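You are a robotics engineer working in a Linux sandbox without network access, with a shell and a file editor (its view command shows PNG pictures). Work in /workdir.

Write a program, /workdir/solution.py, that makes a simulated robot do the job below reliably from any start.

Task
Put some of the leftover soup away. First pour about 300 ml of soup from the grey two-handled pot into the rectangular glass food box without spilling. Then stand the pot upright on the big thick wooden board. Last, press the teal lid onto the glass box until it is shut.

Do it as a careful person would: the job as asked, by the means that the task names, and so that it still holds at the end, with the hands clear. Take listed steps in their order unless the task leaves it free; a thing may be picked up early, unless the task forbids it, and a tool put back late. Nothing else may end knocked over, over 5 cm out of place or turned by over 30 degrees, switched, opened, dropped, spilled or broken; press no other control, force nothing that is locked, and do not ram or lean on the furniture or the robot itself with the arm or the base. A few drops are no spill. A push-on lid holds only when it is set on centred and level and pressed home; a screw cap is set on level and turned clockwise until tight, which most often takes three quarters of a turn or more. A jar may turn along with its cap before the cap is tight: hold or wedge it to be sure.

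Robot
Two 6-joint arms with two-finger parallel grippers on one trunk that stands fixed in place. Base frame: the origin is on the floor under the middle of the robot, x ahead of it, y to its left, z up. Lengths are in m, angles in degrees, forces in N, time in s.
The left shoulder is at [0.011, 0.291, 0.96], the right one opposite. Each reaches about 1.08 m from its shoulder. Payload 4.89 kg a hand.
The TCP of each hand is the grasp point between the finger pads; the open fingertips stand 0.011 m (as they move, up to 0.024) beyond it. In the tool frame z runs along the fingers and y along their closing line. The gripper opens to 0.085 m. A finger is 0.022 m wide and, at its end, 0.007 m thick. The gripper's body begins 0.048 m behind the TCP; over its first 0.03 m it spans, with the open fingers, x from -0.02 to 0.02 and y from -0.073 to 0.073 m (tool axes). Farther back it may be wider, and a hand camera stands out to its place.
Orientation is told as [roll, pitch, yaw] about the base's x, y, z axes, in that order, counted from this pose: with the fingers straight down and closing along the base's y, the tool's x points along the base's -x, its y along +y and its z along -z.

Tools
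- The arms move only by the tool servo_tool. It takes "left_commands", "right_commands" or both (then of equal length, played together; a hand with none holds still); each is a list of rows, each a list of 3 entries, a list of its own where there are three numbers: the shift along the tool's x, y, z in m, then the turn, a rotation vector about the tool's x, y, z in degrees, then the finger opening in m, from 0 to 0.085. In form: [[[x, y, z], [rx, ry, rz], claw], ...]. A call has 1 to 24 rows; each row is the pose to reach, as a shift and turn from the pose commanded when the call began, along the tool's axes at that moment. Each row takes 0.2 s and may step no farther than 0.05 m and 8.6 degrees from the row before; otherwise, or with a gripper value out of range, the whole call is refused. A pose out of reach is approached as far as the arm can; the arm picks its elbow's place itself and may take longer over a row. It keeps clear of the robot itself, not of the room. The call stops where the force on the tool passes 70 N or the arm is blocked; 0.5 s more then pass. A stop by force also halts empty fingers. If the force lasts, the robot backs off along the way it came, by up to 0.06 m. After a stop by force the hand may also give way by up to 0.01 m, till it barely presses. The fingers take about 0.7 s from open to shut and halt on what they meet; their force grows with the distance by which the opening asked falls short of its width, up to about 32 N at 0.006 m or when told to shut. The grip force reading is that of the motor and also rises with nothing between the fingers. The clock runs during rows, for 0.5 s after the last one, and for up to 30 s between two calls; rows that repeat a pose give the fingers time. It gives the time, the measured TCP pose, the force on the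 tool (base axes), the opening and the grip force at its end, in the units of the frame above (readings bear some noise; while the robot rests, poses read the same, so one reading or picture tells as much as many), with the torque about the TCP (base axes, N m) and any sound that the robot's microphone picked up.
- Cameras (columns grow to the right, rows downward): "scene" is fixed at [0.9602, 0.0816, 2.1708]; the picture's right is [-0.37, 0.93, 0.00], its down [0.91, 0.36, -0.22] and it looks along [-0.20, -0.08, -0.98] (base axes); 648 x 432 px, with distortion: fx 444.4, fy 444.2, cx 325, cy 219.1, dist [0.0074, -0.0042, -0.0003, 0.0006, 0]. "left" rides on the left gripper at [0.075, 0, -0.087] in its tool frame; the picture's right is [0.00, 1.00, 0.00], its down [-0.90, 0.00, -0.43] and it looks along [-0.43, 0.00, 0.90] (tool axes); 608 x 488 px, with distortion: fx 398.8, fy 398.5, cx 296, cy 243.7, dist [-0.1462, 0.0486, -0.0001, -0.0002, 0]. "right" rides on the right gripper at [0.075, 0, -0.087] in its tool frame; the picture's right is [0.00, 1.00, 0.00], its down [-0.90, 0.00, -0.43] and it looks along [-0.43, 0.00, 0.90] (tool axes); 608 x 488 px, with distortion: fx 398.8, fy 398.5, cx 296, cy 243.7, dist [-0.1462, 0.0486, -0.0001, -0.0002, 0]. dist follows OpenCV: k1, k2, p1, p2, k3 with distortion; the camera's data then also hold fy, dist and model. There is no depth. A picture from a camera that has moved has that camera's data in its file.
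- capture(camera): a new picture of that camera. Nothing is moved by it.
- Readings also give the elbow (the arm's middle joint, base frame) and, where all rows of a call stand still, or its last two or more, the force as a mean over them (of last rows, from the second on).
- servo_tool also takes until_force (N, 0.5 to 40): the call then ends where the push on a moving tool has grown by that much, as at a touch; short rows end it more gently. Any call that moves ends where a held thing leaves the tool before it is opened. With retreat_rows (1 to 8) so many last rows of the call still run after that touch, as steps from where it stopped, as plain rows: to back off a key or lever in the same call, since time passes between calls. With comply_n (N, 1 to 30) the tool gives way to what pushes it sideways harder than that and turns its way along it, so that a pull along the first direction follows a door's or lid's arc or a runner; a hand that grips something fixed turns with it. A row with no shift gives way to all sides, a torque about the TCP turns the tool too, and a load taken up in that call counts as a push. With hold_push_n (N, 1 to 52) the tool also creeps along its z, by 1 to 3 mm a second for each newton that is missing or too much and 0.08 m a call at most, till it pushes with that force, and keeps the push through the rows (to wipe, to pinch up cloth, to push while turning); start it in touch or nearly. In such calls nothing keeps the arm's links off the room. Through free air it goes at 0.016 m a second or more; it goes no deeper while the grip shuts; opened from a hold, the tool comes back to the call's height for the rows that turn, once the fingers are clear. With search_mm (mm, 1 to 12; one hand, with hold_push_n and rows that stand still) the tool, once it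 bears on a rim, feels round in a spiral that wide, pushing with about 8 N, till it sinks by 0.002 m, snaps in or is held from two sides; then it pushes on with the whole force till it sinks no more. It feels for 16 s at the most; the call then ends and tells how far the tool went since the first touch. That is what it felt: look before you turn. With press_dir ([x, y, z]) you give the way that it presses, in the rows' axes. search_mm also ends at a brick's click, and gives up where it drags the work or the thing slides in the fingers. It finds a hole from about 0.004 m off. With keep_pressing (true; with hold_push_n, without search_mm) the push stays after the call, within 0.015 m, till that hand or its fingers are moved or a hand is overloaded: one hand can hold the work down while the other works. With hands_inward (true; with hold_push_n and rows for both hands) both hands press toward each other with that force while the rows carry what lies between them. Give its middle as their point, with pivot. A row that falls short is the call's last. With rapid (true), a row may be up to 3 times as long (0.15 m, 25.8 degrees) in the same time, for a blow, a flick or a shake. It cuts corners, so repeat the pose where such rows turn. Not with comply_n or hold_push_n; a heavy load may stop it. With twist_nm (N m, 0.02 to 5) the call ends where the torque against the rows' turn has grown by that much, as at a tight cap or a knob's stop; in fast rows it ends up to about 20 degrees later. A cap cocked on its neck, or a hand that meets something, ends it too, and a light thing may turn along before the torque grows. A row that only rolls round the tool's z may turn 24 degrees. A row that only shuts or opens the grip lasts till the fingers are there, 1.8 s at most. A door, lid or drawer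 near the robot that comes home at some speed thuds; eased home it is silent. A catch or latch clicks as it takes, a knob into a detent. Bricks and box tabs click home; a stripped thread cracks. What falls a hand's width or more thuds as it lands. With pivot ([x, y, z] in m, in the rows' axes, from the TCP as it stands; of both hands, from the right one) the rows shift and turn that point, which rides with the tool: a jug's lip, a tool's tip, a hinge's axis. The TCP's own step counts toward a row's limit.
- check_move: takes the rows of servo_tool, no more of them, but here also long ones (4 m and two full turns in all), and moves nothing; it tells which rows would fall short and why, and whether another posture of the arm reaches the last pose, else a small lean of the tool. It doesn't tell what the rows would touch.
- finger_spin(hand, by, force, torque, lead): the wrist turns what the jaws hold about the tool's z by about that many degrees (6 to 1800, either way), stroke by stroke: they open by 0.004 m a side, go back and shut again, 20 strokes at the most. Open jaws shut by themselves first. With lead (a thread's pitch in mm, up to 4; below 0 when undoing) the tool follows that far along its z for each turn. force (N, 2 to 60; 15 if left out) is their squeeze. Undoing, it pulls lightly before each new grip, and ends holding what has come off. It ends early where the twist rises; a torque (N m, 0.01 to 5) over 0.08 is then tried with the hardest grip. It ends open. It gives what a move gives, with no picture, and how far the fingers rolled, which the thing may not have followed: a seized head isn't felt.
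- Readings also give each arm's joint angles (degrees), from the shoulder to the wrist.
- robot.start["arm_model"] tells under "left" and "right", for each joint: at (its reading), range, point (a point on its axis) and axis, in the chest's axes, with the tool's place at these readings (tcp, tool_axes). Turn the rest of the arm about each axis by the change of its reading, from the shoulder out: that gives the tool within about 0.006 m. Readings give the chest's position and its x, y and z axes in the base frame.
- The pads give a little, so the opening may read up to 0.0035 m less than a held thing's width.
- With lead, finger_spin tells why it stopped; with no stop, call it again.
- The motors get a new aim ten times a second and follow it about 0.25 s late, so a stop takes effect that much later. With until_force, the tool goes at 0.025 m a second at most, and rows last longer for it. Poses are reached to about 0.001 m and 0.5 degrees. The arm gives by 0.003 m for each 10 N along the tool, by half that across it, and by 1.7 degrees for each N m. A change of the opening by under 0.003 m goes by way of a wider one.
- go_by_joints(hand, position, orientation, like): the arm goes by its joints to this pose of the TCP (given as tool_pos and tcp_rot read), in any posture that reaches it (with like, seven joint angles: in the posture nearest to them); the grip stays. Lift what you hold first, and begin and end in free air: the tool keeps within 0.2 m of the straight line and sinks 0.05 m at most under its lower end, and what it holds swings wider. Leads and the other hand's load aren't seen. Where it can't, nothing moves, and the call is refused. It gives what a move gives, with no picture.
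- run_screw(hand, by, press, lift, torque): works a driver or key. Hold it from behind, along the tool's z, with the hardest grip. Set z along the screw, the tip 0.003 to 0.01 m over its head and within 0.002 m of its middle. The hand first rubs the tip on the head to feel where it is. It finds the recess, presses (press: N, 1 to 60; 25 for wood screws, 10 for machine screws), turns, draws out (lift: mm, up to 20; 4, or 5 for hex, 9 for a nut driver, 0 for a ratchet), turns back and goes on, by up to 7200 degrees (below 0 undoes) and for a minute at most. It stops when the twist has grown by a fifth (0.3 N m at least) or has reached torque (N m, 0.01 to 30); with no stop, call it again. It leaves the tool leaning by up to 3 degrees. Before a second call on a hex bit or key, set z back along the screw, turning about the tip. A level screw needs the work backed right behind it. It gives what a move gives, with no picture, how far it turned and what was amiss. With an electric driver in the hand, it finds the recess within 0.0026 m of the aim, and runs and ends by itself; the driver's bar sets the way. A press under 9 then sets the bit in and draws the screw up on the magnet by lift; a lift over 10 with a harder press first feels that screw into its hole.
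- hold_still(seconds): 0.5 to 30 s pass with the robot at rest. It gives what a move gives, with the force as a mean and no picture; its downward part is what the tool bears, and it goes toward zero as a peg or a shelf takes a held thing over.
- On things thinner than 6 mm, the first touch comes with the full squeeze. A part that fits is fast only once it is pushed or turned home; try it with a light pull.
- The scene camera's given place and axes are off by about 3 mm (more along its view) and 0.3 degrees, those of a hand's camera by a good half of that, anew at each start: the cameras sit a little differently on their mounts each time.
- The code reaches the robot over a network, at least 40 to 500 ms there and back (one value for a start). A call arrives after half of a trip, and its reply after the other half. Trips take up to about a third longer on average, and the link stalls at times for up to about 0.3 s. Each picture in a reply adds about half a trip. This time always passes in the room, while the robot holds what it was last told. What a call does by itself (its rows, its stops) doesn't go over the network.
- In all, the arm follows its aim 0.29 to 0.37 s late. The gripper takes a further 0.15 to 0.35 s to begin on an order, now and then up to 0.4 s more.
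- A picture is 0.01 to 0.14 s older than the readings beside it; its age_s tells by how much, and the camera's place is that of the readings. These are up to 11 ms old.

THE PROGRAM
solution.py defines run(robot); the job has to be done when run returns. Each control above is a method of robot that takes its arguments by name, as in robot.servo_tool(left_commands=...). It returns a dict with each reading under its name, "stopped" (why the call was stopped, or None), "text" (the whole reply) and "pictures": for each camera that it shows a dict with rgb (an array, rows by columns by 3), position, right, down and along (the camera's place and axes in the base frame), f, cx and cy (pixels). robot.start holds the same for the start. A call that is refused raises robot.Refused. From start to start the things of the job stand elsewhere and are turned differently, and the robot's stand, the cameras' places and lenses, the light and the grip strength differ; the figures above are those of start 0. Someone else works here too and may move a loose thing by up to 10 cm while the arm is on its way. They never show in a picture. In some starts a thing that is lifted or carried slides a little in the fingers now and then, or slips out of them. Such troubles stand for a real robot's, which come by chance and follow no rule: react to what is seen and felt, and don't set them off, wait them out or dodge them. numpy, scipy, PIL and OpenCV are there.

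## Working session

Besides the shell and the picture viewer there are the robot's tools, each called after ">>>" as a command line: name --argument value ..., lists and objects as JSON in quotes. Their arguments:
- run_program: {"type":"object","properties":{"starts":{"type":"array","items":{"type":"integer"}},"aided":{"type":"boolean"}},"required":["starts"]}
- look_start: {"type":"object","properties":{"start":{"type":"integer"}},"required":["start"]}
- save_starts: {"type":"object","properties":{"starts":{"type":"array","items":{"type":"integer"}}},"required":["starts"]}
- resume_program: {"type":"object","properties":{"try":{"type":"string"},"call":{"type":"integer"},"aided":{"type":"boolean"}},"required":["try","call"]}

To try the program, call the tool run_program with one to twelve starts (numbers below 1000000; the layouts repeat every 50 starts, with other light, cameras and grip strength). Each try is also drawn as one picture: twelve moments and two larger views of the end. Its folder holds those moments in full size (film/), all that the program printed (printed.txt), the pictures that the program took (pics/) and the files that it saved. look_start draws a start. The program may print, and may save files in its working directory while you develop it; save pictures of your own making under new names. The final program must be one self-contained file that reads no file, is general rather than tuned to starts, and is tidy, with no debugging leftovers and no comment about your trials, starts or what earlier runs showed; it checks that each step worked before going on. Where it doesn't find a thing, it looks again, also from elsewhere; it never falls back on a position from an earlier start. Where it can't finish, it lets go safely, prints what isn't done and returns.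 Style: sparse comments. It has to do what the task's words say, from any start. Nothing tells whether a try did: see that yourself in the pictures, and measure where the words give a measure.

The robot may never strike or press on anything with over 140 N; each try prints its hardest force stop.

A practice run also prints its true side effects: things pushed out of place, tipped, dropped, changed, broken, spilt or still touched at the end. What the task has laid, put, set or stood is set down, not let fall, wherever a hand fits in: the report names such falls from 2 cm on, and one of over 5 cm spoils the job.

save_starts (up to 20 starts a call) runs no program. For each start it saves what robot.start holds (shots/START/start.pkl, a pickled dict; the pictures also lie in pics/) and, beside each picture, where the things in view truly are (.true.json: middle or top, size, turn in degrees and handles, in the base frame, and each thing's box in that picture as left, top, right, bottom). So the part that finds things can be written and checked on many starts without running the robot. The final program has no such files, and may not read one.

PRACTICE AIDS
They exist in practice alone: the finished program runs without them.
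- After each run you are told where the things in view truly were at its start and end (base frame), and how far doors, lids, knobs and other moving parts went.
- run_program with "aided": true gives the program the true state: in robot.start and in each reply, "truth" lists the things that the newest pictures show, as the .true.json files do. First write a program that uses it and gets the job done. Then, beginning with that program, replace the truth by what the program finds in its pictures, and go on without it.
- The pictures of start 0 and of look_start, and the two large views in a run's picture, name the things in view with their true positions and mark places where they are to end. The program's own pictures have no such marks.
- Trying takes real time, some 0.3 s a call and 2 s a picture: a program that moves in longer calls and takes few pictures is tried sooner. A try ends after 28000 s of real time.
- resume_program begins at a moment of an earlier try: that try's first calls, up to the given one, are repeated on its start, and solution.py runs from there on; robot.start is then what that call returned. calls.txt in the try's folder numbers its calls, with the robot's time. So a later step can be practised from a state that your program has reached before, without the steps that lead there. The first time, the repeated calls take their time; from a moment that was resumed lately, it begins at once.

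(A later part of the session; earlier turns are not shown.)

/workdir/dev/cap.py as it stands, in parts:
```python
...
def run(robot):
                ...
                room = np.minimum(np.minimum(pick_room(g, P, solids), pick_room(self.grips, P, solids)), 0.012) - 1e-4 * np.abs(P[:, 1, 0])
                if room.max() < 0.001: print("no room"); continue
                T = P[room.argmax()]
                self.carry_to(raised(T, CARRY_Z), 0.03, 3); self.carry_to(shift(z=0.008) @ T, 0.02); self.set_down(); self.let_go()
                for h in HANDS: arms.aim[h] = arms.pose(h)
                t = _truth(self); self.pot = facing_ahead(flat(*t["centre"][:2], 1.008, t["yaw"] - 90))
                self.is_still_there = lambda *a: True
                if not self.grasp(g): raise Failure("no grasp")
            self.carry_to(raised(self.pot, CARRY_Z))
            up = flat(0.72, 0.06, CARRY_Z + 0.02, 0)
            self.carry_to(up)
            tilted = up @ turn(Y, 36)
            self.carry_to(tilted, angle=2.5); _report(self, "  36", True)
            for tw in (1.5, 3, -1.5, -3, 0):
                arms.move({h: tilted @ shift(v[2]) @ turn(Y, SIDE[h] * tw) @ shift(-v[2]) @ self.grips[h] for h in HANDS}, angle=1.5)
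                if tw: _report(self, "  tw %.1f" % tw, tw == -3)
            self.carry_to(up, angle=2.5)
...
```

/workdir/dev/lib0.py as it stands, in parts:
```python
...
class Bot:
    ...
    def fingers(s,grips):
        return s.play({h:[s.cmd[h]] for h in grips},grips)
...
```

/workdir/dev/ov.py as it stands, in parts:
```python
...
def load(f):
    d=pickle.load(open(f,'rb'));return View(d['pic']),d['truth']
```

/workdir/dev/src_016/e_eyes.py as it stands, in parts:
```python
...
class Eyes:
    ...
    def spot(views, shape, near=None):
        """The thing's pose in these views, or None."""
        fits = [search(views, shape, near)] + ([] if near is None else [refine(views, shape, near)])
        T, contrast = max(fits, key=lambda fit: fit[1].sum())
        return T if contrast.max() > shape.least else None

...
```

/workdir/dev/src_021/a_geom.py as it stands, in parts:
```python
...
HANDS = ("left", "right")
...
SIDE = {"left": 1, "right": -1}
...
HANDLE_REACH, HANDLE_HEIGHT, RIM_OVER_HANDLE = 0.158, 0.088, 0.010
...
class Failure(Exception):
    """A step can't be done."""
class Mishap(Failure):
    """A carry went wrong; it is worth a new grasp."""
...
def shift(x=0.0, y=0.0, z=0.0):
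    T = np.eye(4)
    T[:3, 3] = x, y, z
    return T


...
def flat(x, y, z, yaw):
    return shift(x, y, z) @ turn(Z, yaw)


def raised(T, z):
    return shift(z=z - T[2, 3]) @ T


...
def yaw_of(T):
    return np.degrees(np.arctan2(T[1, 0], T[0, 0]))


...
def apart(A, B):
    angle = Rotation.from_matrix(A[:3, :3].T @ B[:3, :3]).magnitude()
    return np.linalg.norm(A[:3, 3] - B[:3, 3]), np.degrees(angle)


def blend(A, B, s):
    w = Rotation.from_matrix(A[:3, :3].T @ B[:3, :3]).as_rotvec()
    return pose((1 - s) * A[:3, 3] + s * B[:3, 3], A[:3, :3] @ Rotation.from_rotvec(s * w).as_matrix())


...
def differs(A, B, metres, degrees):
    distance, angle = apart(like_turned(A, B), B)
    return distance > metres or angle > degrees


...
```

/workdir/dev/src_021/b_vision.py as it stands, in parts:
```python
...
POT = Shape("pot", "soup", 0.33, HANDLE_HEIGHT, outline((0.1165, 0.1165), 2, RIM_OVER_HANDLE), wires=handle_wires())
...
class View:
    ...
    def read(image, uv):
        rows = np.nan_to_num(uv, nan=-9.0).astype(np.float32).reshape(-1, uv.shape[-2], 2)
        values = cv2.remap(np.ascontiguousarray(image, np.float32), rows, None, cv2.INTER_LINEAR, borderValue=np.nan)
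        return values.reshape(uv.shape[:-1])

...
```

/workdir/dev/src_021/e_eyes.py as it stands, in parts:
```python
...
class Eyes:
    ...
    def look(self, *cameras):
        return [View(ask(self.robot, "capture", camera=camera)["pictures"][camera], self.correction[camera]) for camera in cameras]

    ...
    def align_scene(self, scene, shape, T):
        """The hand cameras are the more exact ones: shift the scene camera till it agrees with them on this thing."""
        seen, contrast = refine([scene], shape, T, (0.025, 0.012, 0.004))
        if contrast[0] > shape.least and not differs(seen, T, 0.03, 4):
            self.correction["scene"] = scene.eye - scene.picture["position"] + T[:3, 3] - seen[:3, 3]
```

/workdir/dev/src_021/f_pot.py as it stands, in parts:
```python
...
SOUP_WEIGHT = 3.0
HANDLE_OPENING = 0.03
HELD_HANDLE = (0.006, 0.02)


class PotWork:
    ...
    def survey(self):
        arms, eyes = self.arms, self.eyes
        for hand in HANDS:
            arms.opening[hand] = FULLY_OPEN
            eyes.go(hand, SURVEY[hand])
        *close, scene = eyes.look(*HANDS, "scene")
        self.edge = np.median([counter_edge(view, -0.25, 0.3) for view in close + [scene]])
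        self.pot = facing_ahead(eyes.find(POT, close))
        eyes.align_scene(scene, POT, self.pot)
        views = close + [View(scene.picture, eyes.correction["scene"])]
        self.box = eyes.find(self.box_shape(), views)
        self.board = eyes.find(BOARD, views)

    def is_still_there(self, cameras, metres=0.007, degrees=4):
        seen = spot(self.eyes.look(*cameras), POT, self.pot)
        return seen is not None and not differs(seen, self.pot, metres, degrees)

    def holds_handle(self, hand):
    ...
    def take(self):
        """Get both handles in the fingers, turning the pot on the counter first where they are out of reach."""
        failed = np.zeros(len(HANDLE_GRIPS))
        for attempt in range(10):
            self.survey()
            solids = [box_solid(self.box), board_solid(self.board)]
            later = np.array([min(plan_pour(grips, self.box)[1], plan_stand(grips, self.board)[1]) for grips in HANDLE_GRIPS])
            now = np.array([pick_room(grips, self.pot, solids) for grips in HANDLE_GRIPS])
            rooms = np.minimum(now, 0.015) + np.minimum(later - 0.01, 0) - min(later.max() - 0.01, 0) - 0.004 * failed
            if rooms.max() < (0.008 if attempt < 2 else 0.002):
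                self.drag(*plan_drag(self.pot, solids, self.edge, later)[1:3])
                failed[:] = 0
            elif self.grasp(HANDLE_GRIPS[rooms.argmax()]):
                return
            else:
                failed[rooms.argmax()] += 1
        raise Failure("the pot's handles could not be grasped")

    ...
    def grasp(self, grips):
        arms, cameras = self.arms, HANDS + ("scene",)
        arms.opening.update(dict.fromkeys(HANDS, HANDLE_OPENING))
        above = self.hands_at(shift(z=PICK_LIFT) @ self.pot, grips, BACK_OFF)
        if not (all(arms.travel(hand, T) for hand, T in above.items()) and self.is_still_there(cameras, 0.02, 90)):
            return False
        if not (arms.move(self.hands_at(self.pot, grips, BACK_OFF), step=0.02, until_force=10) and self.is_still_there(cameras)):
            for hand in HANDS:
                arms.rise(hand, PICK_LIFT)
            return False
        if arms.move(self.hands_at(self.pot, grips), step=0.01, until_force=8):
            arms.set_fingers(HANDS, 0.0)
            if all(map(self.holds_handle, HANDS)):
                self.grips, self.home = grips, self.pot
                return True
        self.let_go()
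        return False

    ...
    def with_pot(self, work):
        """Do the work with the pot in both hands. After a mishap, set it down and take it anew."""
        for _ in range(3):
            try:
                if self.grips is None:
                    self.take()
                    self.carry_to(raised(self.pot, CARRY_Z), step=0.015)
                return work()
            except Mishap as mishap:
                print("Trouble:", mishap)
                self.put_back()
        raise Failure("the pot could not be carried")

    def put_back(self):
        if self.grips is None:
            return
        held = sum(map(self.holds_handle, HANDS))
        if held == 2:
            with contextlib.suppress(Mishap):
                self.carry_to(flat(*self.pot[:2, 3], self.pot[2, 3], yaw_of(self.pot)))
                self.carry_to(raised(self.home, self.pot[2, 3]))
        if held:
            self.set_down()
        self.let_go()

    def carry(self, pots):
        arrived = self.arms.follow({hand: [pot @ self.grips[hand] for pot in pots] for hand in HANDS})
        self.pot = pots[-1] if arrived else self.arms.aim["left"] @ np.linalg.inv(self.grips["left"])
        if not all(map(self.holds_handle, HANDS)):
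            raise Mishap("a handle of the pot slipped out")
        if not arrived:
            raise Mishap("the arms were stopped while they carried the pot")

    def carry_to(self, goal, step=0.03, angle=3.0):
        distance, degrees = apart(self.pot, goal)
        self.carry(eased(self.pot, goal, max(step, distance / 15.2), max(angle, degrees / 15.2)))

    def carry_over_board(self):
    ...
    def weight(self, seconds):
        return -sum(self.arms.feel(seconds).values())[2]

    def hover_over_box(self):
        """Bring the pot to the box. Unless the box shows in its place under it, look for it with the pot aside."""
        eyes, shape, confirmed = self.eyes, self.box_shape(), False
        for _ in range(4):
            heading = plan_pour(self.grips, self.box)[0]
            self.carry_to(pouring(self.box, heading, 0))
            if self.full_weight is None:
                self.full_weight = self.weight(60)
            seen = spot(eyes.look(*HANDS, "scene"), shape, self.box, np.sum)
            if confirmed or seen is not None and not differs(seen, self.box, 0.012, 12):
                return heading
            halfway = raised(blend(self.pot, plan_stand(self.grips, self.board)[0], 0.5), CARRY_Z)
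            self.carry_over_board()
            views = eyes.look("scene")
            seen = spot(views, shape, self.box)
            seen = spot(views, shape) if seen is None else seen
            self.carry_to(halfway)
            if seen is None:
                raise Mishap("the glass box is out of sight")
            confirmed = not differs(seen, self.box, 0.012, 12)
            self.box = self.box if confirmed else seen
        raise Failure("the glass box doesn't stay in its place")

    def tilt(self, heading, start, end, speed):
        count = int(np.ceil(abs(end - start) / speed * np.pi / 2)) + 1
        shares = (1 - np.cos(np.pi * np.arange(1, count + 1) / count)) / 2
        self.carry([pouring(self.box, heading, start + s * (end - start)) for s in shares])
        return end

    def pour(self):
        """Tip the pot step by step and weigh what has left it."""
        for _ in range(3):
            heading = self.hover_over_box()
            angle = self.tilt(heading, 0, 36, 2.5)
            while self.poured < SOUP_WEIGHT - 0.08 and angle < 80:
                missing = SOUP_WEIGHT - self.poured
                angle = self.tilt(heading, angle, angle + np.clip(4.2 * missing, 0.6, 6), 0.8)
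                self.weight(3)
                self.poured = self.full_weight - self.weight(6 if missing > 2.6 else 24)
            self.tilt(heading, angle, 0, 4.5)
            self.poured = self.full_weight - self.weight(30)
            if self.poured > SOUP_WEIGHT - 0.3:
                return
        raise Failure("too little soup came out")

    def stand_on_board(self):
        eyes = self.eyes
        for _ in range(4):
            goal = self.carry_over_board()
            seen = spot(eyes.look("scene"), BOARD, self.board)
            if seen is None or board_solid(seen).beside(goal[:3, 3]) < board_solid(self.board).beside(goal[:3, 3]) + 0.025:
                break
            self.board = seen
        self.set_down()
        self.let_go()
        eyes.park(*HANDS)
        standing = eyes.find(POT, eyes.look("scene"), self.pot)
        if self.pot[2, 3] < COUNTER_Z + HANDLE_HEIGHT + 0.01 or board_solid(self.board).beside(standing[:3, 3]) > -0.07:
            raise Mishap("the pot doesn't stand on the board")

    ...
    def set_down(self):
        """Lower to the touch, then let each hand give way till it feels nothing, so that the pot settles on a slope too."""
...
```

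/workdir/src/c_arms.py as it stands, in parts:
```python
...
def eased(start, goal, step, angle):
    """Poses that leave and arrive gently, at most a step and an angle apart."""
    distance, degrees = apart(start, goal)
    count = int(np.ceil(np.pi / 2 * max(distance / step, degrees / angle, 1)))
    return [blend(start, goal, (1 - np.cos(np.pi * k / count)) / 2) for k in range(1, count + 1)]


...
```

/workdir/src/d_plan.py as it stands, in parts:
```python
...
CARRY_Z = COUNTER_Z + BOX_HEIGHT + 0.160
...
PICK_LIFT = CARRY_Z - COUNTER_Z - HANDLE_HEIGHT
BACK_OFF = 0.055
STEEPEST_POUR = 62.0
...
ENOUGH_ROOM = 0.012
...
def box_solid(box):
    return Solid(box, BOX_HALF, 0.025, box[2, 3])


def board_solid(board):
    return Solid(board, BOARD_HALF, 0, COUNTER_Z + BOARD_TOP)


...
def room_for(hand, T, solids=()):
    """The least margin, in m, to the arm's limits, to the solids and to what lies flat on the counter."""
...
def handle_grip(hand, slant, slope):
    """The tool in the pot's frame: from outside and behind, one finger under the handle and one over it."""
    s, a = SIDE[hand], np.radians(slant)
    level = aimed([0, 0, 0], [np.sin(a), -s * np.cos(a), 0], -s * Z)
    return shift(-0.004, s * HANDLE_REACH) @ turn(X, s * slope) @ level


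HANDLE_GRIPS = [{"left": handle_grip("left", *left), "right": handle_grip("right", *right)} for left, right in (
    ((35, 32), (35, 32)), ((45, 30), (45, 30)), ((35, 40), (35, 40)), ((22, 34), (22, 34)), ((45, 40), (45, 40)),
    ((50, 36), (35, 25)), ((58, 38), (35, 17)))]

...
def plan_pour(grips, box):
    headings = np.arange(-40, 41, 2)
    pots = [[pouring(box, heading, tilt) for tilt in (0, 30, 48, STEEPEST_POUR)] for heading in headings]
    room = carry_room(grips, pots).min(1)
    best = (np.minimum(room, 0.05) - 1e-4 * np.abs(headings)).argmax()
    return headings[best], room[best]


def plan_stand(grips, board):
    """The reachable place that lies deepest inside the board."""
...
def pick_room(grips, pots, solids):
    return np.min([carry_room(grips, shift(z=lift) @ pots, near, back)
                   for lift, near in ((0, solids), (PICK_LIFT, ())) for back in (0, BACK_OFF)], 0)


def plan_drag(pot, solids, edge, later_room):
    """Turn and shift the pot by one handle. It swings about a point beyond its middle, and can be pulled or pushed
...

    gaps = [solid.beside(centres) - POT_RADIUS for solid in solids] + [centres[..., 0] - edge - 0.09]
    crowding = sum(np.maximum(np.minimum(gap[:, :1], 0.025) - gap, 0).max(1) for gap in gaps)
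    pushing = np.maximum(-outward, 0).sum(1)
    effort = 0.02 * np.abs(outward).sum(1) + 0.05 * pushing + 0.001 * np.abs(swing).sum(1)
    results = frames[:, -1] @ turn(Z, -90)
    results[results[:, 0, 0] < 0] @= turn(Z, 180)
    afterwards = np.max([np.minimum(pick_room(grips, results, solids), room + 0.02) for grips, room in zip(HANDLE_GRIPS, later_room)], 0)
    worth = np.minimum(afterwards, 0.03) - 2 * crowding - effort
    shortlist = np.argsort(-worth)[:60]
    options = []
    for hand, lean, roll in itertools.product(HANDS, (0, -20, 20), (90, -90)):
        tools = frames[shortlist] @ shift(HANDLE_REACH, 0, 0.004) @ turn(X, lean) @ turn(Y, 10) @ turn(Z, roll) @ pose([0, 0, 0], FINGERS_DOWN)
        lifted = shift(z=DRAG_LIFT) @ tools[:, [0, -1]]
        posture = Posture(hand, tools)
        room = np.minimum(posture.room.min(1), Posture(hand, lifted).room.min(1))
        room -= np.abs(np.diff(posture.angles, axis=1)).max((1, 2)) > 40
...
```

```bash
cd /workdir && cp -r src src_bak_026 && python3 - <<'EOF'
import re
def sub(path, old, new):
    s=open(path).read(); assert s.count(old)==1,(path,old,s.count(old)); open(path,'w').write(s.replace(old,new))
P='src/d_plan.py'
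sub(P,'''    """The tool in the pot's frame: from outside and behind, one finger under the handle and one over it."""''',
'''    """The tool in the pot's frame: from outside and behind, one finger under the handle and one over it.
    The more of the handle's length lies between the pads, the better they keep the tipped pot from rolling back."""''')
sub(P,'shift(-0.004, s * HANDLE_REACH)','shift(0.004, s * HANDLE_REACH)')
sub(P,'''    ((35, 32), (35, 32)), ((45, 30), (45, 30)), ((35, 40), (35, 40)), ((22, 34), (22, 34)), ((45, 40), (45, 40)),
    ((50, 36), (35, 25)), ((58, 38), (35, 17)))]''','''    ((48, 36), (48, 36)), ((50, 32), (50, 32)), ((45, 30), (45, 30)), ((45, 42), (45, 42)), ((38, 36), (38, 36)),
    ((50, 36), (45, 26)), ((50, 36), (35, 25)), ((58, 38), (35, 17)))]''')
E='src/e_eyes.py'
sub(E,'''        if contrast[0] > shape.least and not differs(seen, T, 0.03, 4):
            self.correction["scene"] = scene.eye - scene.picture["position"] + T[:3, 3] - seen[:3, 3]
''','''        agrees = contrast[0] > shape.least and not differs(seen, T, 0.03, 8)
        if agrees:
            self.correction["scene"] = scene.eye - scene.picture["position"] + T[:3, 3] - seen[:3, 3]
        return agrees
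''')
F='src/f_pot.py'
sub(F,'''HELD_HANDLE = (0.006, 0.02)
''','''HELD_HANDLE = (0.006, 0.02)
INWARD_PRELOAD = 0.0025
''')
sub(F,'''        eyes.align_scene(scene, POT, self.pot)
''','''        if not eyes.align_scene(scene, POT, self.pot) and self.home is not None:
            raise Failure("the pot no longer stands flat on the counter")
''')
sub(F,'''    def is_still_there(self, cameras, metres=0.007, degrees=4):
        seen = spot(self.eyes.look(*cameras), POT, self.pot)
        return seen is not None and not differs(seen, self.pot, metres, degrees)
''','''    def is_still_there(self, cameras, metres=0.007):
        """Goes by the pot's middle alone, since the hands may hide its handles."""
        seen = spot(self.eyes.look(*cameras), POT, self.pot)
        return seen is not None and apart(seen, self.pot)[0] < metres
''')
sub(F,'self.is_still_there(cameras, 0.02, 90)','self.is_still_there(cameras, 0.02)')
sub(F,'np.minimum(now, 0.015) + np.minimum(later','np.minimum(now, 0.01) + np.minimum(later')
sub(F,'''                self.grips, self.home = grips, self.pot
''','''                self.grips = {hand: shift(y=-SIDE[hand] * INWARD_PRELOAD) @ grips[hand] for hand in HANDS}
                self.home = self.pot
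''')
sub(F,'self.carry_to(raised(self.pot, CARRY_Z), step=0.015)','self.carry_to(raised(self.pot, CARRY_Z))')
sub(F,'''        held = sum(map(self.holds_handle, HANDS))
        if held == 2:
            with contextlib.suppress(Mishap):
                self.carry_to(flat(*self.pot[:2, 3], self.pot[2, 3], yaw_of(self.pot)))
                self.carry_to(raised(self.home, self.pot[2, 3]))
        if held:
            self.set_down()
''','''        for _ in range(4):
            if all(map(self.holds_handle, HANDS)):
                with contextlib.suppress(Mishap):
                    self.carry_to(flat(*self.pot[:2, 3], self.pot[2, 3], yaw_of(self.pot)))
                    self.carry_to(raised(self.home, self.pot[2, 3]))
                    break
        if any(map(self.holds_handle, HANDS)):
            self.set_down()
''')
sub(F,'''    def carry_to(self, goal, step=0.03, angle=3.0):
        distance, degrees = apart(self.pot, goal)
        self.carry(eased(self.pot, goal, max(step, distance / 15.2), max(angle, degrees / 15.2)))
''','''    def carry_to(self, goal, step=0.012, angle=1.5):
        """In legs of one call each, which end at rest, so that the pot doesn't work loose in the fingers."""
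        start = self.pot
        distance, degrees = apart(start, goal)
        legs = int(max(distance / step, degrees / angle) / 15.2) + 1
        for leg in range(1, legs + 1):
            self.carry(eased(self.pot, blend(start, goal, leg / legs), step, angle))
''')
s=open(F).read()
a=s.index('    def pour(self):'); b=s.index('    def stand_on_board')
s=s[:a]+'''    def leverage(self):
        """The moment with which the hands keep the pot tipped. It falls off when the pot rolls back in the fingers."""
        return -np.sum([self.arms.reading[hand + "_wrist_torque"] for hand in HANDS], 0) @ self.pot[:3, 1]

    def pour(self):
        """Tip the pot step by step and weigh what has left it."""
        for _ in range(3):
            heading = self.hover_over_box()
            angle, moments = self.tilt(heading, 0, 36 + 4.5 * max(self.poured, 0), 2.5), [0]
            while self.poured < SOUP_WEIGHT - 0.08 and angle < STEEPEST_POUR and moments[-1] > max(moments) - 0.35:
                missing = SOUP_WEIGHT - self.poured
                angle = self.tilt(heading, angle, min(angle + np.clip(4.2 * missing, 0.6, 6), STEEPEST_POUR), 0.8)
                self.weight(3)
                self.poured = self.full_weight - self.weight(6 if missing > 2.6 else 24)
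                moments.append(self.leverage())
            is_steady = angle < STEEPEST_POUR and moments[-1] > max(moments) - 0.35
            self.tilt(heading, angle, 0, 4.5)
            self.poured = self.full_weight - self.weight(30)
            if self.poured > SOUP_WEIGHT - 0.3:
                return
            if not is_steady:
                break
        raise Mishap("too little soup came out")

'''+s[b:]
open(F,'w').write(s)
EOF
cat > dev/tg4.py <<'EOF'
exec(open('dev/tp.py').read().split("if __name__")[0])
import pickle as pk
W=pk.load(open('dev/worlds.pkl','rb'))
for i in range(int(sys.argv[1]),40,2):
    pot,box,board,edge=W[i];solids=[box_solid(box),board_solid(board)];o=[]
    later=np.array([min(plan_pour(g,box)[1],plan_stand(g,board)[1]) for g in HANDLE_GRIPS])
    for attempt in range(4):
        now=np.array([pick_room(g,pot,solids) for g in HANDLE_GRIPS])
        rooms = np.minimum(now, 0.01) + np.minimum(later - 0.01, 0) - min(later.max() - 0.01, 0)
        if rooms.max() < (0.008 if attempt < 2 else 0.002):
            w,h,tools,res=plan_drag(pot,solids,edge,later); o.append('drag %s %s %.0f>%.0f'%(h[0],np.round(100*(res[:2,3]-pot[:2,3])),yaw_of(pot),yaw_of(res))); pot=res
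        else:
            k=rooms.argmax(); o.append('GRIP %d now %.0f later %.0f'%(k,1000*now[k],1000*later[k])); break
    print('%2d'%i,' | '.join(o),'  now',np.round(1000*now).astype(int),'later',np.round(1000*later).astype(int),flush=True)
EOF
(python3 dev/tg4.py 0 > /tmp/g0 &  python3 dev/tg4.py 1 > /tmp/g1; wait); sort -n /tmp/g0 /tmp/g1
```

```text
 0 GRIP 0 now 23 later 12   now [23  7 12 34 30  7 18 -3] later [12 12 12  5  4 12 12 12]
 1 GRIP 0 now 24 later 12   now [ 24   9  14  35  29   3  19 -12] later [12 12 12 12 12 12 12 12]
 2 drag l [4. 2.] -90>40 | GRIP 3 now 13 later 12   now [10  8  9 13 19  4  8 -2] later [12 12 12 12 12 12 12 12]
 3 drag r [-7. -4.] 90>-40 | GRIP 5 now 35 later 11   now [36 28 26 35 34 35 35 14] later [-10   3  -1 -33 -30  11   9  12]
 4 drag l [-8. 12.] 64>30 | GRIP 1 now 25 later 12   now [27 25 30 43 42 25 25 15] later [  8  12  12 -12  -9  12  12  12]
 5 drag r [-3. -5.] -90>-40 | GRIP 3 now 25 later 12   now [ -3 -22  -7  25  39 -11 -11 -37] later [12 12 12 12 12 12 12 12]
 6 drag l [6. 2.] -90>40 | GRIP 0 now 12 later 12   now [ 12   8   9  13  19   4  -2 -21] later [12 12 12 12 12 12 12 12]
 7 drag r [ 6. -2.] -90>-40 | drag r [0. 0.] -40>-40 | GRIP 4 now 5 later 12   now [ -7 -15  -3  -4   5 -10 -10 -33] later [12 12 12 12 12 12 12 12]
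 8 drag l [-2.  7.] 76>40 | GRIP 0 now 24 later 12   now [24 15 20 30 31 20 20  7] later [12 12 12 12 12 12 12 12]
 9 drag l [4. 3.] 87>40 | GRIP 0 now 16 later 12   now [16  9 12 25 22 18 18  7] later [12 12 12 12 12 12 12 12]
10 drag l [-2.  7.] 84>40 | GRIP 0 now 27 later 12   now [27 21 29 34 35 21 27 11] later [12 12 12 12 12 12 12 12]
11 drag r [-9. -4.] 83>-30 | GRIP 0 now 33 later 12   now [33 18 26 31 29 29 29  8] later [12 12 12 -6 -2 12 12 12]
12 drag r [ 9. -2.] 90>-40 | GRIP 3 now 18 later 12   now [  9 -11   9  18  22  -2  -1 -32] later [12 12 12 12 12 12 12 12]
13 drag l [-3.  3.] 3>30 | GRIP 0 now 15 later 12   now [15  4  9 23 22  4  8 -2] later [12 12 12  3  9 12 12 12]
14 drag r [-3. -4.] -62>-40 | GRIP 3 now 24 later 12   now [ -4 -23  -9  24  30 -12 -12 -37] later [12 12 12 12 12 12 12 12]
15 drag r [ 8. -0.] -90>-40 | GRIP 3 now 18 later 12   now [  9 -11   9  18  26  -1  -1 -32] later [12 12 12 12 12 12 12 12]
16 drag l [-3. 10.] 70>30 | GRIP 7 now 18 later 12   now [36 27 29 45 47 21 27 18] later [-36 -21 -22 -58 -55 -15 -16  12]
17 drag l [-13.  11.] 72>40 | GRIP 7 now 19 later 12   now [27  8 28 46 45 18 32 19] later [-22  -9 -11 -45 -46  -5  -5  12]
18 drag r [-9. -6.] -81>-40 | GRIP 3 now 30 later 12   now [  6 -13   6  30  30  -3  -3 -33] later [12 12 12 12 12 12 12 12]
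19 drag r [-2. -2.] -89>-30 | drag r [ 0. -0.] -30>-30 | GRIP 4 now 5 later 12   now [ -5 -24 -10  -4   5 -13 -13 -38] later [12 12 12 12 12 12 12 12]
20 drag r [10. -1.] 90>30 | GRIP 3 now 13 later 12   now [10  7  9 13 19  4  8 -2] later [12 12 12 12 12 12 12 12]
21 drag r [-13. -10.] -90>-40 | GRIP 3 now 24 later 12   now [ -4 -23  -9  24  26 -12 -12  -4] later [12 12 12 12 12 12 12 12]
22 drag l [-4.  9.] -86>40 | GRIP 0 now 22 later 12   now [22  7 10 31 32 18 18  5] later [12 12 12 12 12 12 12 12]
23 drag l [-5.  5.] 79>40 | GRIP 0 now 15 later 12   now [15  8  9 25 22  6  8 -5] later [12 12 12 12 12 12 12 12]
24 drag l [-2.  8.] -88>40 | GRIP 0 now 15 later 12   now [15  8  9 25 22  8  8  7] later [12 12 12 12 12 12 12 12]
25 drag l [-10.  11.] -78>40 | GRIP 0 now 36 later 12   now [36 26 29 45 43 21 27 18] later [12 12 12 -3 -5 12 12 12]
26 drag l [0. 5.] -90>40 | GRIP 0 now 15 later 12   now [15 11 10 25 22 12 10 11] later [12 12 12 12 12 12 12 12]
27 drag l [-3.  2.] 90>40 | GRIP 0 now 15 later 12   now [15  8  9 25 22  4  8  2] later [12 12 12 12 12 12 12 12]
28 drag l [-3.  7.] 81>40 | GRIP 0 now 23 later 12   now [ 23   8  11  30 -21  18 -59 -77] later [12 12 12 12 12 12 12 12]
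29 drag l [8. 0.] 90>40 | GRIP 3 now 13 later 12   now [10  8  9 13 19  4  8 -2] later [12 12 12 12 12 12 12 12]
30 drag r [ 8. -0.] 90>-40 | GRIP 0 now 14 later 12   now [ 14   2  10  24  34  -2   4 -21] later [12 12 12 12 12 12 12 12]
31 drag r [11. -0.] 90>-40 | GRIP 0 now 18 later 12   now [ 18  -1  10  31  19  -2   8 -27] later [12 12 12 12 12 12 12 12]
32 drag r [ 1. -4.] 75>-40 | GRIP 3 now 18 later 12   now [ -3 -22  -7  18  26 -11 -11 -37] later [12 12 12 12 12 12 12 12]
33 drag l [-3. 14.] 90>20 | GRIP 0 now 30 later 11   now [30 13 20 33 30  7 13 -3] later [11 12 12 -9 -7 12 12 12]
34 drag l [-1.  4.] -90>40 | GRIP 0 now 15 later 12   now [15  8  9 24 22  5  8  7] later [12 12 12 12 12 12 12 12]
35 drag l [-3.  7.] -81>40 | GRIP 0 now 28 later 12   now [28 27 29 29 30 21 27 11] later [12 12 12 12 12 12 12 12]
36 drag l [4. 3.] 90>40 | GRIP 3 now 13 later 12   now [10  8  9 13 19  4  8 -2] later [12 12 12 12 12 12 12 12]
37 drag l [-1.  4.] 72>40 | GRIP 0 now 23 later 12   now [23  8 11 35 35 19 19  6] later [12 12 12 12 12 12 12 12]
38 drag l [-3.  8.] 75>40 | GRIP 0 now 25 later 12   now [25 10 12 35 37 21 21  9] later [12 12 12 12 12 12 12 12]
39 drag l [-4.  4.] 90>40 | GRIP 0 now 15 later 12   now [15  8  9 25 22  6  8  8] later [12 12 12 12 12 12 12 12]
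```

```bash
cd /workdir && cat > dev/tg5.py <<'EOF'
exec(open('dev/tp.py').read().split("if __name__")[0])
import pickle as pk
W=pk.load(open('dev/worlds.pkl','rb'))
for i in (7,19):
  pot,box,board,edge=W[i];so=[box_solid(box),board_solid(board)]
  print(i,np.round(pot[:2,3],3),yaw_of(pot),np.round(box[:2,3],3),yaw_of(box),np.round(board[:2,3],3),yaw_of(board),edge)
  for l,r in [((38,36),)*2,((35,32),)*2,((35,40),)*2,((30,34),)*2,((45,42),)*2,((48,36),)*2,((40,42),)*2,((48,36),(35,36)),((35,36),(48,36))]:
    g={'left':handle_grip('left',*l),'right':handle_grip('right',*r)};HANDLE_GRIPS[:]=[g]
    later=[min(plan_pour(g,box)[1],plan_stand(g,board)[1])]
    w,h,tools,res=plan_drag(pot,so,edge,later)
    print(l,r,'later %.0f w %.0f'%(1000*later[0],1000*w),h,np.round(res[:2,3],3),round(yaw_of(res)),'room %.0f'%(1000*pick_room(g,res,so)),[[round(1000*float(room_for(hh,shift(z=lift)@res@g[hh]@shift(z=-b),s))) for lift,s in ((0,so),(0,()),(PICK_LIFT,())) for b in (0,BACK_OFF)] for hh in HANDS])
EOF
python3 dev/tg5.py
```

```text
7 [ 0.678 -0.08 ] -90.0 [0.72  0.167] -87.0 [ 0.778 -0.441] 95.0 0.55
(38, 36) (38, 36) later 12 w -33 right [ 0.736 -0.104] -40 room 5 [[5, 30, 83, 80, 83, 80], [16, 40, 41, 83, 139, 123]]
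(35, 32) (35, 32) later 12 w -30 right [ 0.736 -0.104] -40 room 8 [[8, 32, 72, 71, 72, 67], [17, 38, 44, 76, 133, 115]]
(35, 40) (35, 40) later 12 w -28 right [ 0.736 -0.104] -40 room 10 [[10, 39, 98, 96, 72, 69], [15, 42, 60, 89, 146, 133]]
(30, 34) (30, 34) later 12 w -24 right [ 0.736 -0.104] -40 room 14 [[14, 41, 84, 81, 45, 34], [19, 41, 48, 79, 137, 121]]
(45, 42) (45, 42) later 12 w -37 left [ 0.736 -0.056] 40 room 7 [[7, 56, 48, 75, 124, 113], [13, 39, 83, 81, 83, 81]]
(48, 36) (48, 36) later 12 w -37 left [ 0.736 -0.056] 40 room 7 [[7, 47, 24, 47, 114, 101], [10, 31, 63, 61, 63, 61]]
(40, 42) (40, 42) later 12 w -34 right [ 0.785 -0.081] -40 room 13 [[13, 31, 90, 95, 54, 57], [23, 42, 56, 85, 181, 165]]
(48, 36) (35, 36) later 12 w -37 left [ 0.736 -0.056] 40 room 7 [[7, 47, 24, 47, 114, 101], [20, 40, 86, 89, 78, 60]]
(35, 36) (48, 36) later 12 w -29 right [ 0.736 -0.104] -40 room 9 [[9, 35, 85, 83, 72, 68], [15, 36, 28, 74, 142, 125]]
19 [ 0.903 -0.035] -89.00000000000001 [0.855 0.203] 159.0 [ 0.921 -0.395] 180.0 0.6
(38, 36) (38, 36) later 12 w -2 right [ 0.883 -0.058] -30 room 5 [[5, 27, 45, 60, 14, 23], [14, 40, 42, 68, 173, 199]]
(35, 32) (35, 32) later 12 w -4 right [ 0.883 -0.058] -30 room 3 [[3, 24, 34, 45, 3, 8], [16, 38, 34, 58, 165, 189]]
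(35, 40) (35, 40) later 12 w 3 right [ 0.925 -0.054] -20 room 10 [[10, 34, 47, 67, 16, 29], [14, 42, 64, 93, 195, 224]]
(30, 34) (30, 34) later 12 w -2 right [ 0.967 -0.047] -10 room 7 [[7, 30, 43, 67, 15, 32], [14, 41, 60, 89, 122, 149]]
(45, 42) (45, 42) later 12 w -2 left [0.783 0.015] 40 room 25 [[46, 73, 46, 73, 158, 149], [25, 39, 89, 85, 89, 85]]
(48, 36) (48, 36) later 12 w -8 left [ 0.822 -0.003] 40 room 15 [[23, 45, 23, 45, 148, 139], [15, 31, 69, 64, 65, 64]]
(40, 42) (40, 42) later 12 w -2 right [ 0.877 -0.049] -10 room 6 [[6, 25, 69, 99, 124, 149], [14, 42, 61, 90, 192, 204]]
(48, 36) (35, 36) later 12 w -4 left [0.783 0.015] 40 room 23 [[23, 45, 23, 45, 149, 139], [24, 47, 77, 72, 37, 26]]
(35, 36) (48, 36) later 12 w -0 right [ 0.925 -0.054] -20 room 7 [[7, 30, 47, 67, 17, 32], [14, 36, 22, 43, 153, 174]]
```

```bash
cd /workdir && python3 - <<'EOF'
def sub(path, old, new):
    s=open(path).read(); assert s.count(old)==1,(path,old,s.count(old)); open(path,'w').write(s.replace(old,new))
P='src/d_plan.py'
sub(P,'((38, 36), (38, 36))','((38, 40), (38, 40))')
sub(P,'worth = np.minimum(afterwards, 0.03) - 2 * crowding - effort','worth = np.minimum(afterwards, 0.03) + np.minimum(afterwards, ENOUGH_ROOM) - 2 * crowding - effort')
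EOF
(python3 dev/tg4.py 0 > /tmp/g0 &  python3 dev/tg4.py 1 > /tmp/g1; wait); sort -n /tmp/g0 /tmp/g1 | cut -c1-120
cat > solution.py <<'EOF'
def run(robot):
    row = [[0, 0, 0], [0, 0, 0], 0.0]
    robot.servo_tool(left_commands=[row])
    r = robot.hold_still(seconds=1)
    print("grip", r["left_grip_force"])
EOF
```

```text
 0 GRIP 0 now 23 later 12   now [23  7 12 34 33  7 18 -3] later [12 12 12  5 -5 12 12 12]
 1 GRIP 0 now 24 later 12   now [ 24   9  14  35  29   3  19 -12] later [12 12 12 12 12 12 12 12]
 2 drag l [4. 2.] -90>40 | GRIP 3 now 13 later 12   now [10  8  9 13 23  4  8 -2] later [12 12 12 12 12 12 12 12]
 3 drag r [-7. -4.] 90>-40 | GRIP 5 now 35 later 11   now [36 28 26 35 34 35 35 14] later [-10   3  -1 -33 -45  11   9  
 4 drag l [-8. 12.] 64>30 | GRIP 1 now 25 later 12   now [27 25 30 43 55 25 25 15] later [  8  12  12 -12 -18  12  12  1
 5 drag r [-3. -5.] -90>-40 | GRIP 3 now 25 later 12   now [ -3 -22  -7  25  38 -11 -11 -37] later [12 12 12 12 12 12 12
 6 drag l [6. 2.] -90>40 | GRIP 0 now 12 later 12   now [ 12   8   9  13  23   4  -2 -21] later [12 12 12 12 12 12 12 12
 7 drag r [11. -0.] -90>-40 | GRIP 4 now 14 later 12   now [  4 -11   4   9  14  -2  -1 -31] later [12 12 12 12 12 12 12
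 8 drag l [-2.  7.] 76>40 | GRIP 0 now 24 later 12   now [24 15 20 30 30 20 20  7] later [12 12 12 12 12 12 12 12]
 9 drag l [4. 3.] 87>40 | GRIP 0 now 16 later 12   now [16  9 12 25 27 18 18  7] later [12 12 12 12 12 12 12 12]
10 drag l [-2.  7.] 84>40 | GRIP 0 now 27 later 12   now [27 21 29 34 34 21 27 11] later [12 12 12 12 12 12 12 12]
11 drag r [-9. -4.] 83>-30 | GRIP 0 now 33 later 12   now [33 18 26 31 29 29 29  8] later [ 12  12  12  -6 -17  12  12  
12 drag r [ 9. -2.] 90>-40 | GRIP 3 now 18 later 12   now [  9 -11   9  18  22  -2  -1 -32] later [12 12 12 12 12 12 12 
13 drag l [-3.  3.] 3>30 | GRIP 0 now 15 later 12   now [15  4  9 23 23  4  8 -2] later [12 12 12  3 -7 12 12 12]
14 drag r [-3. -4.] -62>-40 | GRIP 3 now 24 later 12   now [ -4 -23  -9  24  31 -12 -12 -37] later [12 12 12 12 12 12 12
15 drag r [ 8. -0.] -90>-40 | GRIP 3 now 18 later 12   now [  9 -11   9  18  29  -1  -1 -32] later [12 12 12 12 12 12 12
16 drag l [-3. 10.] 70>30 | GRIP 7 now 18 later 12   now [36 27 29 45 50 21 27 18] later [-36 -21 -22 -58 -70 -15 -16  1
17 drag l [-13.  11.] 72>40 | GRIP 7 now 19 later 12   now [27  8 28 46 55 18 32 19] later [-22  -9 -11 -45 -57  -5  -5 
18 drag r [-9. -6.] -81>-40 | GRIP 3 now 30 later 12   now [  6 -13   6  30  31  -3  -3 -33] later [12 12 12 12 12 12 12
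19 drag l [-10.   4.] -89>40 | GRIP 0 now 15 later 12   now [ 15   8   9  17  23   4  -6 -21] later [12 12 12 12 12 12 1
20 drag r [10. -1.] 90>30 | GRIP 3 now 13 later 12   now [10  7  9 13 23  4  8 -2] later [12 12 12 12 12 12 12 12]
21 drag r [-13. -10.] -90>-40 | GRIP 3 now 24 later 12   now [ -4 -23  -9  24  29 -12 -12  -4] later [12 12 12 12 12 12 
22 drag l [-4.  9.] -86>40 | GRIP 0 now 22 later 12   now [22  7 10 31 31 18 18  5] later [12 12 12 12  0 12 12 12]
23 drag l [-5.  5.] 79>40 | GRIP 0 now 15 later 12   now [15  8  9 25 23  6  8 -5] later [12 12 12 12 12 12 12 12]
24 drag l [-4.  8.] -88>40 | GRIP 0 now 15 later 12   now [15  9 11 25 27 17 15  7] later [12 12 12 12 12 12 12 12]
25 drag l [-11.   8.] -78>40 | GRIP 0 now 34 later 12   now [34 27 29 32 32 21 27 11] later [ 12  12  12  -3 -15  12  12
26 drag l [6. 2.] -90>40 | GRIP 0 now 12 later 12   now [12  8  9 13 23  4  8 -2] later [12 12 12 12 12 12 12 12]
27 drag l [-3.  2.] 90>40 | GRIP 0 now 15 later 12   now [15  8  9 25 23  4  8  2] later [12 12 12 12 12 12 12 12]
28 drag l [-3.  7.] 81>40 | GRIP 0 now 23 later 12   now [ 23   8  11  30 -16  18 -59 -77] later [12 12 12 12  7 12 12 1
29 drag l [8. 0.] 90>40 | GRIP 3 now 13 later 12   now [10  8  9 13 23  4  8 -2] later [12 12 12 12 12 12 12 12]
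30 drag r [ 8. -0.] 90>-40 | GRIP 0 now 14 later 12   now [ 14   2  10  24  35  -2   4 -21] later [12 12 12 12 12 12 12 
31 drag r [11. -0.] 90>-40 | GRIP 0 now 18 later 12   now [ 18  -1  10  31  22  -2   8 -27] later [12 12 12 12 12 12 12 
32 drag r [ 1. -4.] 75>-40 | GRIP 3 now 18 later 12   now [ -3 -22  -7  18  29 -11 -11 -37] later [12 12 12 12 12 12 12 
33 drag l [-3. 14.] 90>20 | GRIP 0 now 30 later 11   now [30 13 20 33 30  7 13 -3] later [ 11  12  12  -9 -16  12  12  1
34 drag l [-1.  4.] -90>40 | GRIP 0 now 15 later 12   now [15  8  9 24 23  5  8  7] later [12 12 12 12 12 12 12 12]
35 drag r [ 2. -3.] -81>-40 | GRIP 3 now 22 later 12   now [ -2 -22  -6  22  29 -11 -11 -37] later [12 12 12 12 12 12 12
36 drag l [4. 3.] 90>40 | GRIP 3 now 13 later 12   now [10  8  9 13 21  4  8 -2] later [12 12 12 12 12 12 12 12]
37 drag l [-1.  4.] 72>40 | GRIP 0 now 23 later 12   now [23  8 11 35 34 19 19  6] later [12 12 12 12 12 12 12 12]
38 drag l [-3.  8.] 75>40 | GRIP 0 now 25 later 12   now [25 10 12 35 36 21 21  9] later [12 12 12 12 12 12 12 12]
39 drag l [-4.  4.] 90>40 | GRIP 0 now 15 later 12   now [15  8  9 25 23  6  8  8] later [12 12 12 12 12 12 12 12]
```

>>> run_program --starts '[516,566,616,666,716,766,517,567,617,667,717,767]' --aided true

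```text
start 516: the program ran to its end; ended at 4 s after 2 calls; force stops 0; side effects: none; picture: runs/026_start516/film.png
truly, at the start (base frame, m): enamel pot middle [0.719, -0.068, 0.969], turned 160.0 degrees; glass food box middle [0.939, 0.226, 0.95], turned -97.0 degrees; pastry board middle [0.918, -0.461, 0.93], turned 177.0 degrees
truly, at the end (base frame, m): enamel pot middle [0.719, -0.068, 0.969], turned 160.0 degrees; glass food box middle [0.939, 0.226, 0.95], turned -97.0 degrees; pastry board middle [0.918, -0.461, 0.93], turned 177.0 degrees
grip 24.2

start 566: the program ran to its end; ended at 3 s after 2 calls; force stops 0; side effects: none; picture: runs/026_start566/film.png
truly, at the start (base frame, m): enamel pot middle [0.719, -0.068, 0.969], turned 160.0 degrees; glass food box middle [0.939, 0.226, 0.95], turned -97.0 degrees; pastry board middle [0.918, -0.461, 0.93], turned 177.0 degrees; box lid middle [0.62, 0.4, 0.925], turned -180.0 degrees
truly, at the end (base frame, m): enamel pot middle [0.719, -0.068, 0.969], turned 160.0 degrees; glass food box middle [0.939, 0.226, 0.95], turned -97.0 degrees; pastry board middle [0.918, -0.461, 0.93], turned 177.0 degrees; box lid middle [0.62, 0.4, 0.925], turned -180.0 degrees
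grip 23.2

start 616: the program ran to its end; ended at 3 s after 2 calls; force stops 0; side effects: none; picture: runs/026_start616/film.png
truly, at the start (base frame, m): enamel pot middle [0.719, -0.068, 0.969], turned 160.0 degrees; glass food box middle [0.939, 0.226, 0.95], turned -97.0 degrees; pastry board middle [0.918, -0.461, 0.93], turned 177.0 degrees; box lid middle [0.62, 0.4, 0.925], turned 180.0 degrees
truly, at the end (base frame, m): enamel pot middle [0.719, -0.068, 0.969], turned 160.0 degrees; glass food box middle [0.939, 0.226, 0.95], turned -97.0 degrees; pastry board middle [0.918, -0.461, 0.93], turned 177.0 degrees; box lid middle [0.62, 0.4, 0.925], turned 180.0 degrees
grip 28.9

start 666: the program ran to its end; ended at 3 s after 2 calls; force stops 0; side effects: none; picture: runs/026_start666/film.png
truly, at the start (base frame, m): enamel pot middle [0.719, -0.068, 0.969], turned 160.0 degrees; glass food box middle [0.939, 0.226, 0.95], turned -97.0 degrees; pastry board middle [0.918, -0.461, 0.93], turned 177.0 degrees
truly, at the end (base frame, m): enamel pot middle [0.719, -0.068, 0.969], turned 160.0 degrees; glass food box middle [0.939, 0.226, 0.95], turned -97.0 degrees; pastry board middle [0.918, -0.461, 0.93], turned 177.0 degrees
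grip 28.3

start 716: the program ran to its end; ended at 3 s after 2 calls; force stops 0; side effects: none; picture: runs/026_start716/film.png
truly, at the start (base frame, m): enamel pot middle [0.719, -0.068, 0.969], turned 160.0 degrees; glass food box middle [0.939, 0.226, 0.95], turned -97.0 degrees; pastry board middle [0.918, -0.461, 0.93], turned 177.0 degrees
truly, at the end (base frame, m): enamel pot middle [0.719, -0.068, 0.969], turned 160.0 degrees; glass food box middle [0.939, 0.226, 0.95], turned -97.0 degrees; pastry board middle [0.918, -0.461, 0.93], turned 177.0 degrees
grip 31.3

start 766: the program ran to its end; ended at 3 s after 2 calls; force stops 0; side effects: none; picture: runs/026_start766/film.png
truly, at the start (base frame, m): enamel pot middle [0.719, -0.068, 0.969], turned 160.0 degrees; glass food box middle [0.939, 0.226, 0.95], turned -97.0 degrees; pastry board middle [0.918, -0.461, 0.93], turned 177.0 degrees; box lid middle [0.62, 0.4, 0.925], turned 180.0 degrees
truly, at the end (base frame, m): enamel pot middle [0.719, -0.068, 0.969], turned 160.0 degrees; glass food box middle [0.939, 0.226, 0.95], turned -97.0 degrees; pastry board middle [0.918, -0.461, 0.93], turned 177.0 degrees; box lid middle [0.62, 0.4, 0.925], turned 180.0 degrees
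grip 21.0

start 517: the program ran to its end; ended at 4 s after 2 calls; force stops 0; side effects: none; picture: runs/026_start517/film.png
truly, at the start (base frame, m): enamel pot middle [0.848, -0.042, 0.969], turned 162.0 degrees; glass food box middle [0.933, 0.255, 0.95], turned 154.0 degrees; pastry board middle [0.809, -0.427, 0.93], turned -175.0 degrees
truly, at the end (base frame, m): enamel pot middle [0.848, -0.042, 0.969], turned 162.0 degrees; glass food box middle [0.933, 0.255, 0.95], turned 154.0 degrees; pastry board middle [0.809, -0.427, 0.93], turned -175.0 degrees
grip 17.9

start 567: the program ran to its end; ended at 3 s after 2 calls; force stops 0; side effects: none; picture: runs/026_start567/film.png
truly, at the start (base frame, m): enamel pot middle [0.848, -0.042, 0.969], turned 162.0 degrees; glass food box middle [0.933, 0.255, 0.95], turned 154.0 degrees; pastry board middle [0.808, -0.427, 0.93], turned -175.0 degrees
truly, at the end (base frame, m): enamel pot middle [0.848, -0.042, 0.969], turned 162.0 degrees; glass food box middle [0.933, 0.255, 0.95], turned 154.0 degrees; pastry board middle [0.808, -0.427, 0.93], turned -175.0 degrees
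grip 28.7

start 617: the program ran to its end; ended at 3 s after 2 calls; force stops 0; side effects: none; picture: runs/026_start617/film.png
truly, at the start (base frame, m): enamel pot middle [0.848, -0.042, 0.969], turned 162.0 degrees; glass food box middle [0.933, 0.255, 0.95], turned 154.0 degrees; pastry board middle [0.808, -0.427, 0.93], turned -175.0 degrees
truly, at the end (base frame, m): enamel pot middle [0.848, -0.042, 0.969], turned 162.0 degrees; glass food box middle [0.933, 0.255, 0.95], turned 154.0 degrees; pastry board middle [0.808, -0.427, 0.93], turned -175.0 degrees
grip 26.6

start 667: the program ran to its end; ended at 3 s after 2 calls; force stops 0; side effects: none; picture: runs/026_start667/film.png
truly, at the start (base frame, m): enamel pot middle [0.848, -0.042, 0.969], turned 162.0 degrees; glass food box middle [0.933, 0.255, 0.95], turned 154.0 degrees; pastry board middle [0.808, -0.427, 0.93], turned -175.0 degrees
truly, at the end (base frame, m): enamel pot middle [0.848, -0.042, 0.969], turned 162.0 degrees; glass food box middle [0.933, 0.255, 0.95], turned 154.0 degrees; pastry board middle [0.808, -0.427, 0.93], turned -175.0 degrees
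grip 30.0

start 717: the program ran to its end; ended at 4 s after 2 calls; force stops 0; side effects: none; picture: runs/026_start717/film.png
truly, at the start (base frame, m): enamel pot middle [0.848, -0.042, 0.969], turned 162.0 degrees; glass food box middle [0.933, 0.255, 0.95], turned 154.0 degrees; pastry board middle [0.808, -0.427, 0.93], turned -175.0 degrees
truly, at the end (base frame, m): enamel pot middle [0.848, -0.042, 0.969], turned 162.0 degrees; glass food box middle [0.933, 0.255, 0.95], turned 154.0 degrees; pastry board middle [0.808, -0.427, 0.93], turned -175.0 degrees
grip 22.6

start 767: the program ran to its end; ended at 4 s after 2 calls; force stops 0; side effects: none; picture: runs/026_start767/film.png
truly, at the start (base frame, m): enamel pot middle [0.848, -0.042, 0.969], turned 162.0 degrees; glass food box middle [0.933, 0.255, 0.95], turned 154.0 degrees; pastry board middle [0.808, -0.427, 0.93], turned -175.0 degrees
truly, at the end (base frame, m): enamel pot middle [0.848, -0.042, 0.969], turned 162.0 degrees; glass food box middle [0.933, 0.255, 0.95], turned 154.0 degrees; pastry board middle [0.808, -0.427, 0.93], turned -175.0 degrees
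grip 30.7
```

```bash
cd /workdir && cat src/*.py dev/dbg.py > solution.py && python3 -c "import ast;ast.parse(open('solution.py').read())"
```

```text
(no output)
```

>>> run_program --starts '[408,132,766,517,220,131]' --aided true

```text
start 408: the program ran to its end; ended at 533 s after 170 calls; force stops 0; side effects: none; picture: runs/027_start408/film.png
truly, at the start (base frame, m): enamel pot middle [0.734, -0.08, 0.969], turned -14.0 degrees; glass food box middle [0.748, 0.225, 0.95], turned -11.0 degrees; pastry board middle [0.897, -0.446, 0.93], turned -180.0 degrees; box lid middle [0.62, 0.4, 0.925], turned 180.0 degrees
truly, at the end (base frame, m): enamel pot middle [0.873, -0.441, 0.999], turned -80.0 degrees; glass food box middle [0.748, 0.225, 0.95], turned -11.0 degrees; pastry board middle [0.896, -0.446, 0.93], turned 180.0 degrees
Done, with about 288 ml in the box.

start 132: the program ran to its end; ended at 646 s after 219 calls; force stops 0; side effects: none; picture: runs/027_start132/film.png
truly, at the start (base frame, m): enamel pot middle [0.708, -0.118, 0.969], turned 166.0 degrees; glass food box middle [0.657, 0.15, 0.95], turned 180.0 degrees; pastry board middle [0.898, -0.496, 0.93], turned -180.0 degrees; box lid middle [0.62, 0.35, 0.925], turned -180.0 degrees
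truly, at the end (base frame, m): enamel pot middle [0.84, -0.466, 0.998], turned -80.0 degrees; glass food box middle [0.657, 0.15, 0.95], turned -180.0 degrees; pastry board middle [0.897, -0.496, 0.93], turned 180.0 degrees; box lid middle [0.657, 0.15, 0.978], turned -180.0 degrees
Done, with about 290 ml in the box.

start 766: the program ran to its end; ended at 495 s after 191 calls; force stops 0; side effects: none; picture: runs/027_start766/film.png
truly, at the start (base frame, m): enamel pot middle [0.719, -0.068, 0.969], turned 160.0 degrees; glass food box middle [0.939, 0.226, 0.95], turned -97.0 degrees; pastry board middle [0.918, -0.461, 0.93], turned 177.0 degrees; box lid middle [0.62, 0.4, 0.925], turned 180.0 degrees
truly, at the end (base frame, m): enamel pot middle [0.861, -0.43, 0.998], turned 100.0 degrees; glass food box middle [0.939, 0.226, 0.95], turned -97.0 degrees; pastry board middle [0.918, -0.461, 0.93], turned 177.0 degrees
Done, with about 296 ml in the box.

start 517: the program ran to its end; ended at 554 s after 183 calls; force stops 0; side effects: none; picture: runs/027_start517/film.png
truly, at the start (base frame, m): enamel pot middle [0.848, -0.042, 0.969], turned 162.0 degrees; glass food box middle [0.933, 0.255, 0.95], turned 154.0 degrees; pastry board middle [0.809, -0.427, 0.93], turned -175.0 degrees
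truly, at the end (base frame, m): enamel pot middle [0.798, -0.437, 1.0], turned 99.0 degrees; glass food box middle [0.933, 0.255, 0.95], turned 154.0 degrees; pastry board middle [0.809, -0.427, 0.93], turned -175.0 degrees
Done, with about 303 ml in the box.

start 220: the program ran to its end; ended at 526 s after 185 calls; force stops 0; side effects: none; picture: runs/027_start220/film.png
truly, at the start (base frame, m): enamel pot middle [0.689, -0.08, 0.969], turned 180.0 degrees; glass food box middle [0.808, 0.169, 0.95], turned -106.0 degrees; pastry board middle [0.818, -0.458, 0.93], turned -171.0 degrees; box lid middle [0.62, 0.4, 0.925], turned 180.0 degrees
truly, at the end (base frame, m): enamel pot middle [0.805, -0.456, 0.999], turned -80.0 degrees; glass food box middle [0.808, 0.169, 0.95], turned -106.0 degrees; pastry board middle [0.818, -0.458, 0.93], turned -171.0 degrees
Done, with about 304 ml in the box.

start 131: the program ran to its end; ended at 515 s after 187 calls; force stops 0; side effects: none; picture: runs/027_start131/film.png
truly, at the start (base frame, m): enamel pot middle [0.706, -0.03, 0.969], turned -180.0 degrees; glass food box middle [0.709, 0.222, 0.95], turned 106.0 degrees; pastry board middle [0.907, -0.396, 0.93], turned -180.0 degrees; box lid middle [0.62, 0.45, 0.925], turned -180.0 degrees
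truly, at the end (base frame, m): enamel pot middle [0.927, -0.385, 0.998], turned -71.0 degrees; glass food box middle [0.709, 0.222, 0.95], turned 106.0 degrees; pastry board middle [0.907, -0.396, 0.93], turned -180.0 degrees; box lid middle [0.709, 0.222, 0.978], turned 106.0 degrees
truly, parts that move: hand soap pump slides from 0 (shut) to 14 (open) mm: -0 at the start, -0 to -0 on the way, -0 at the end
Done, with about 291 ml in the box.
```

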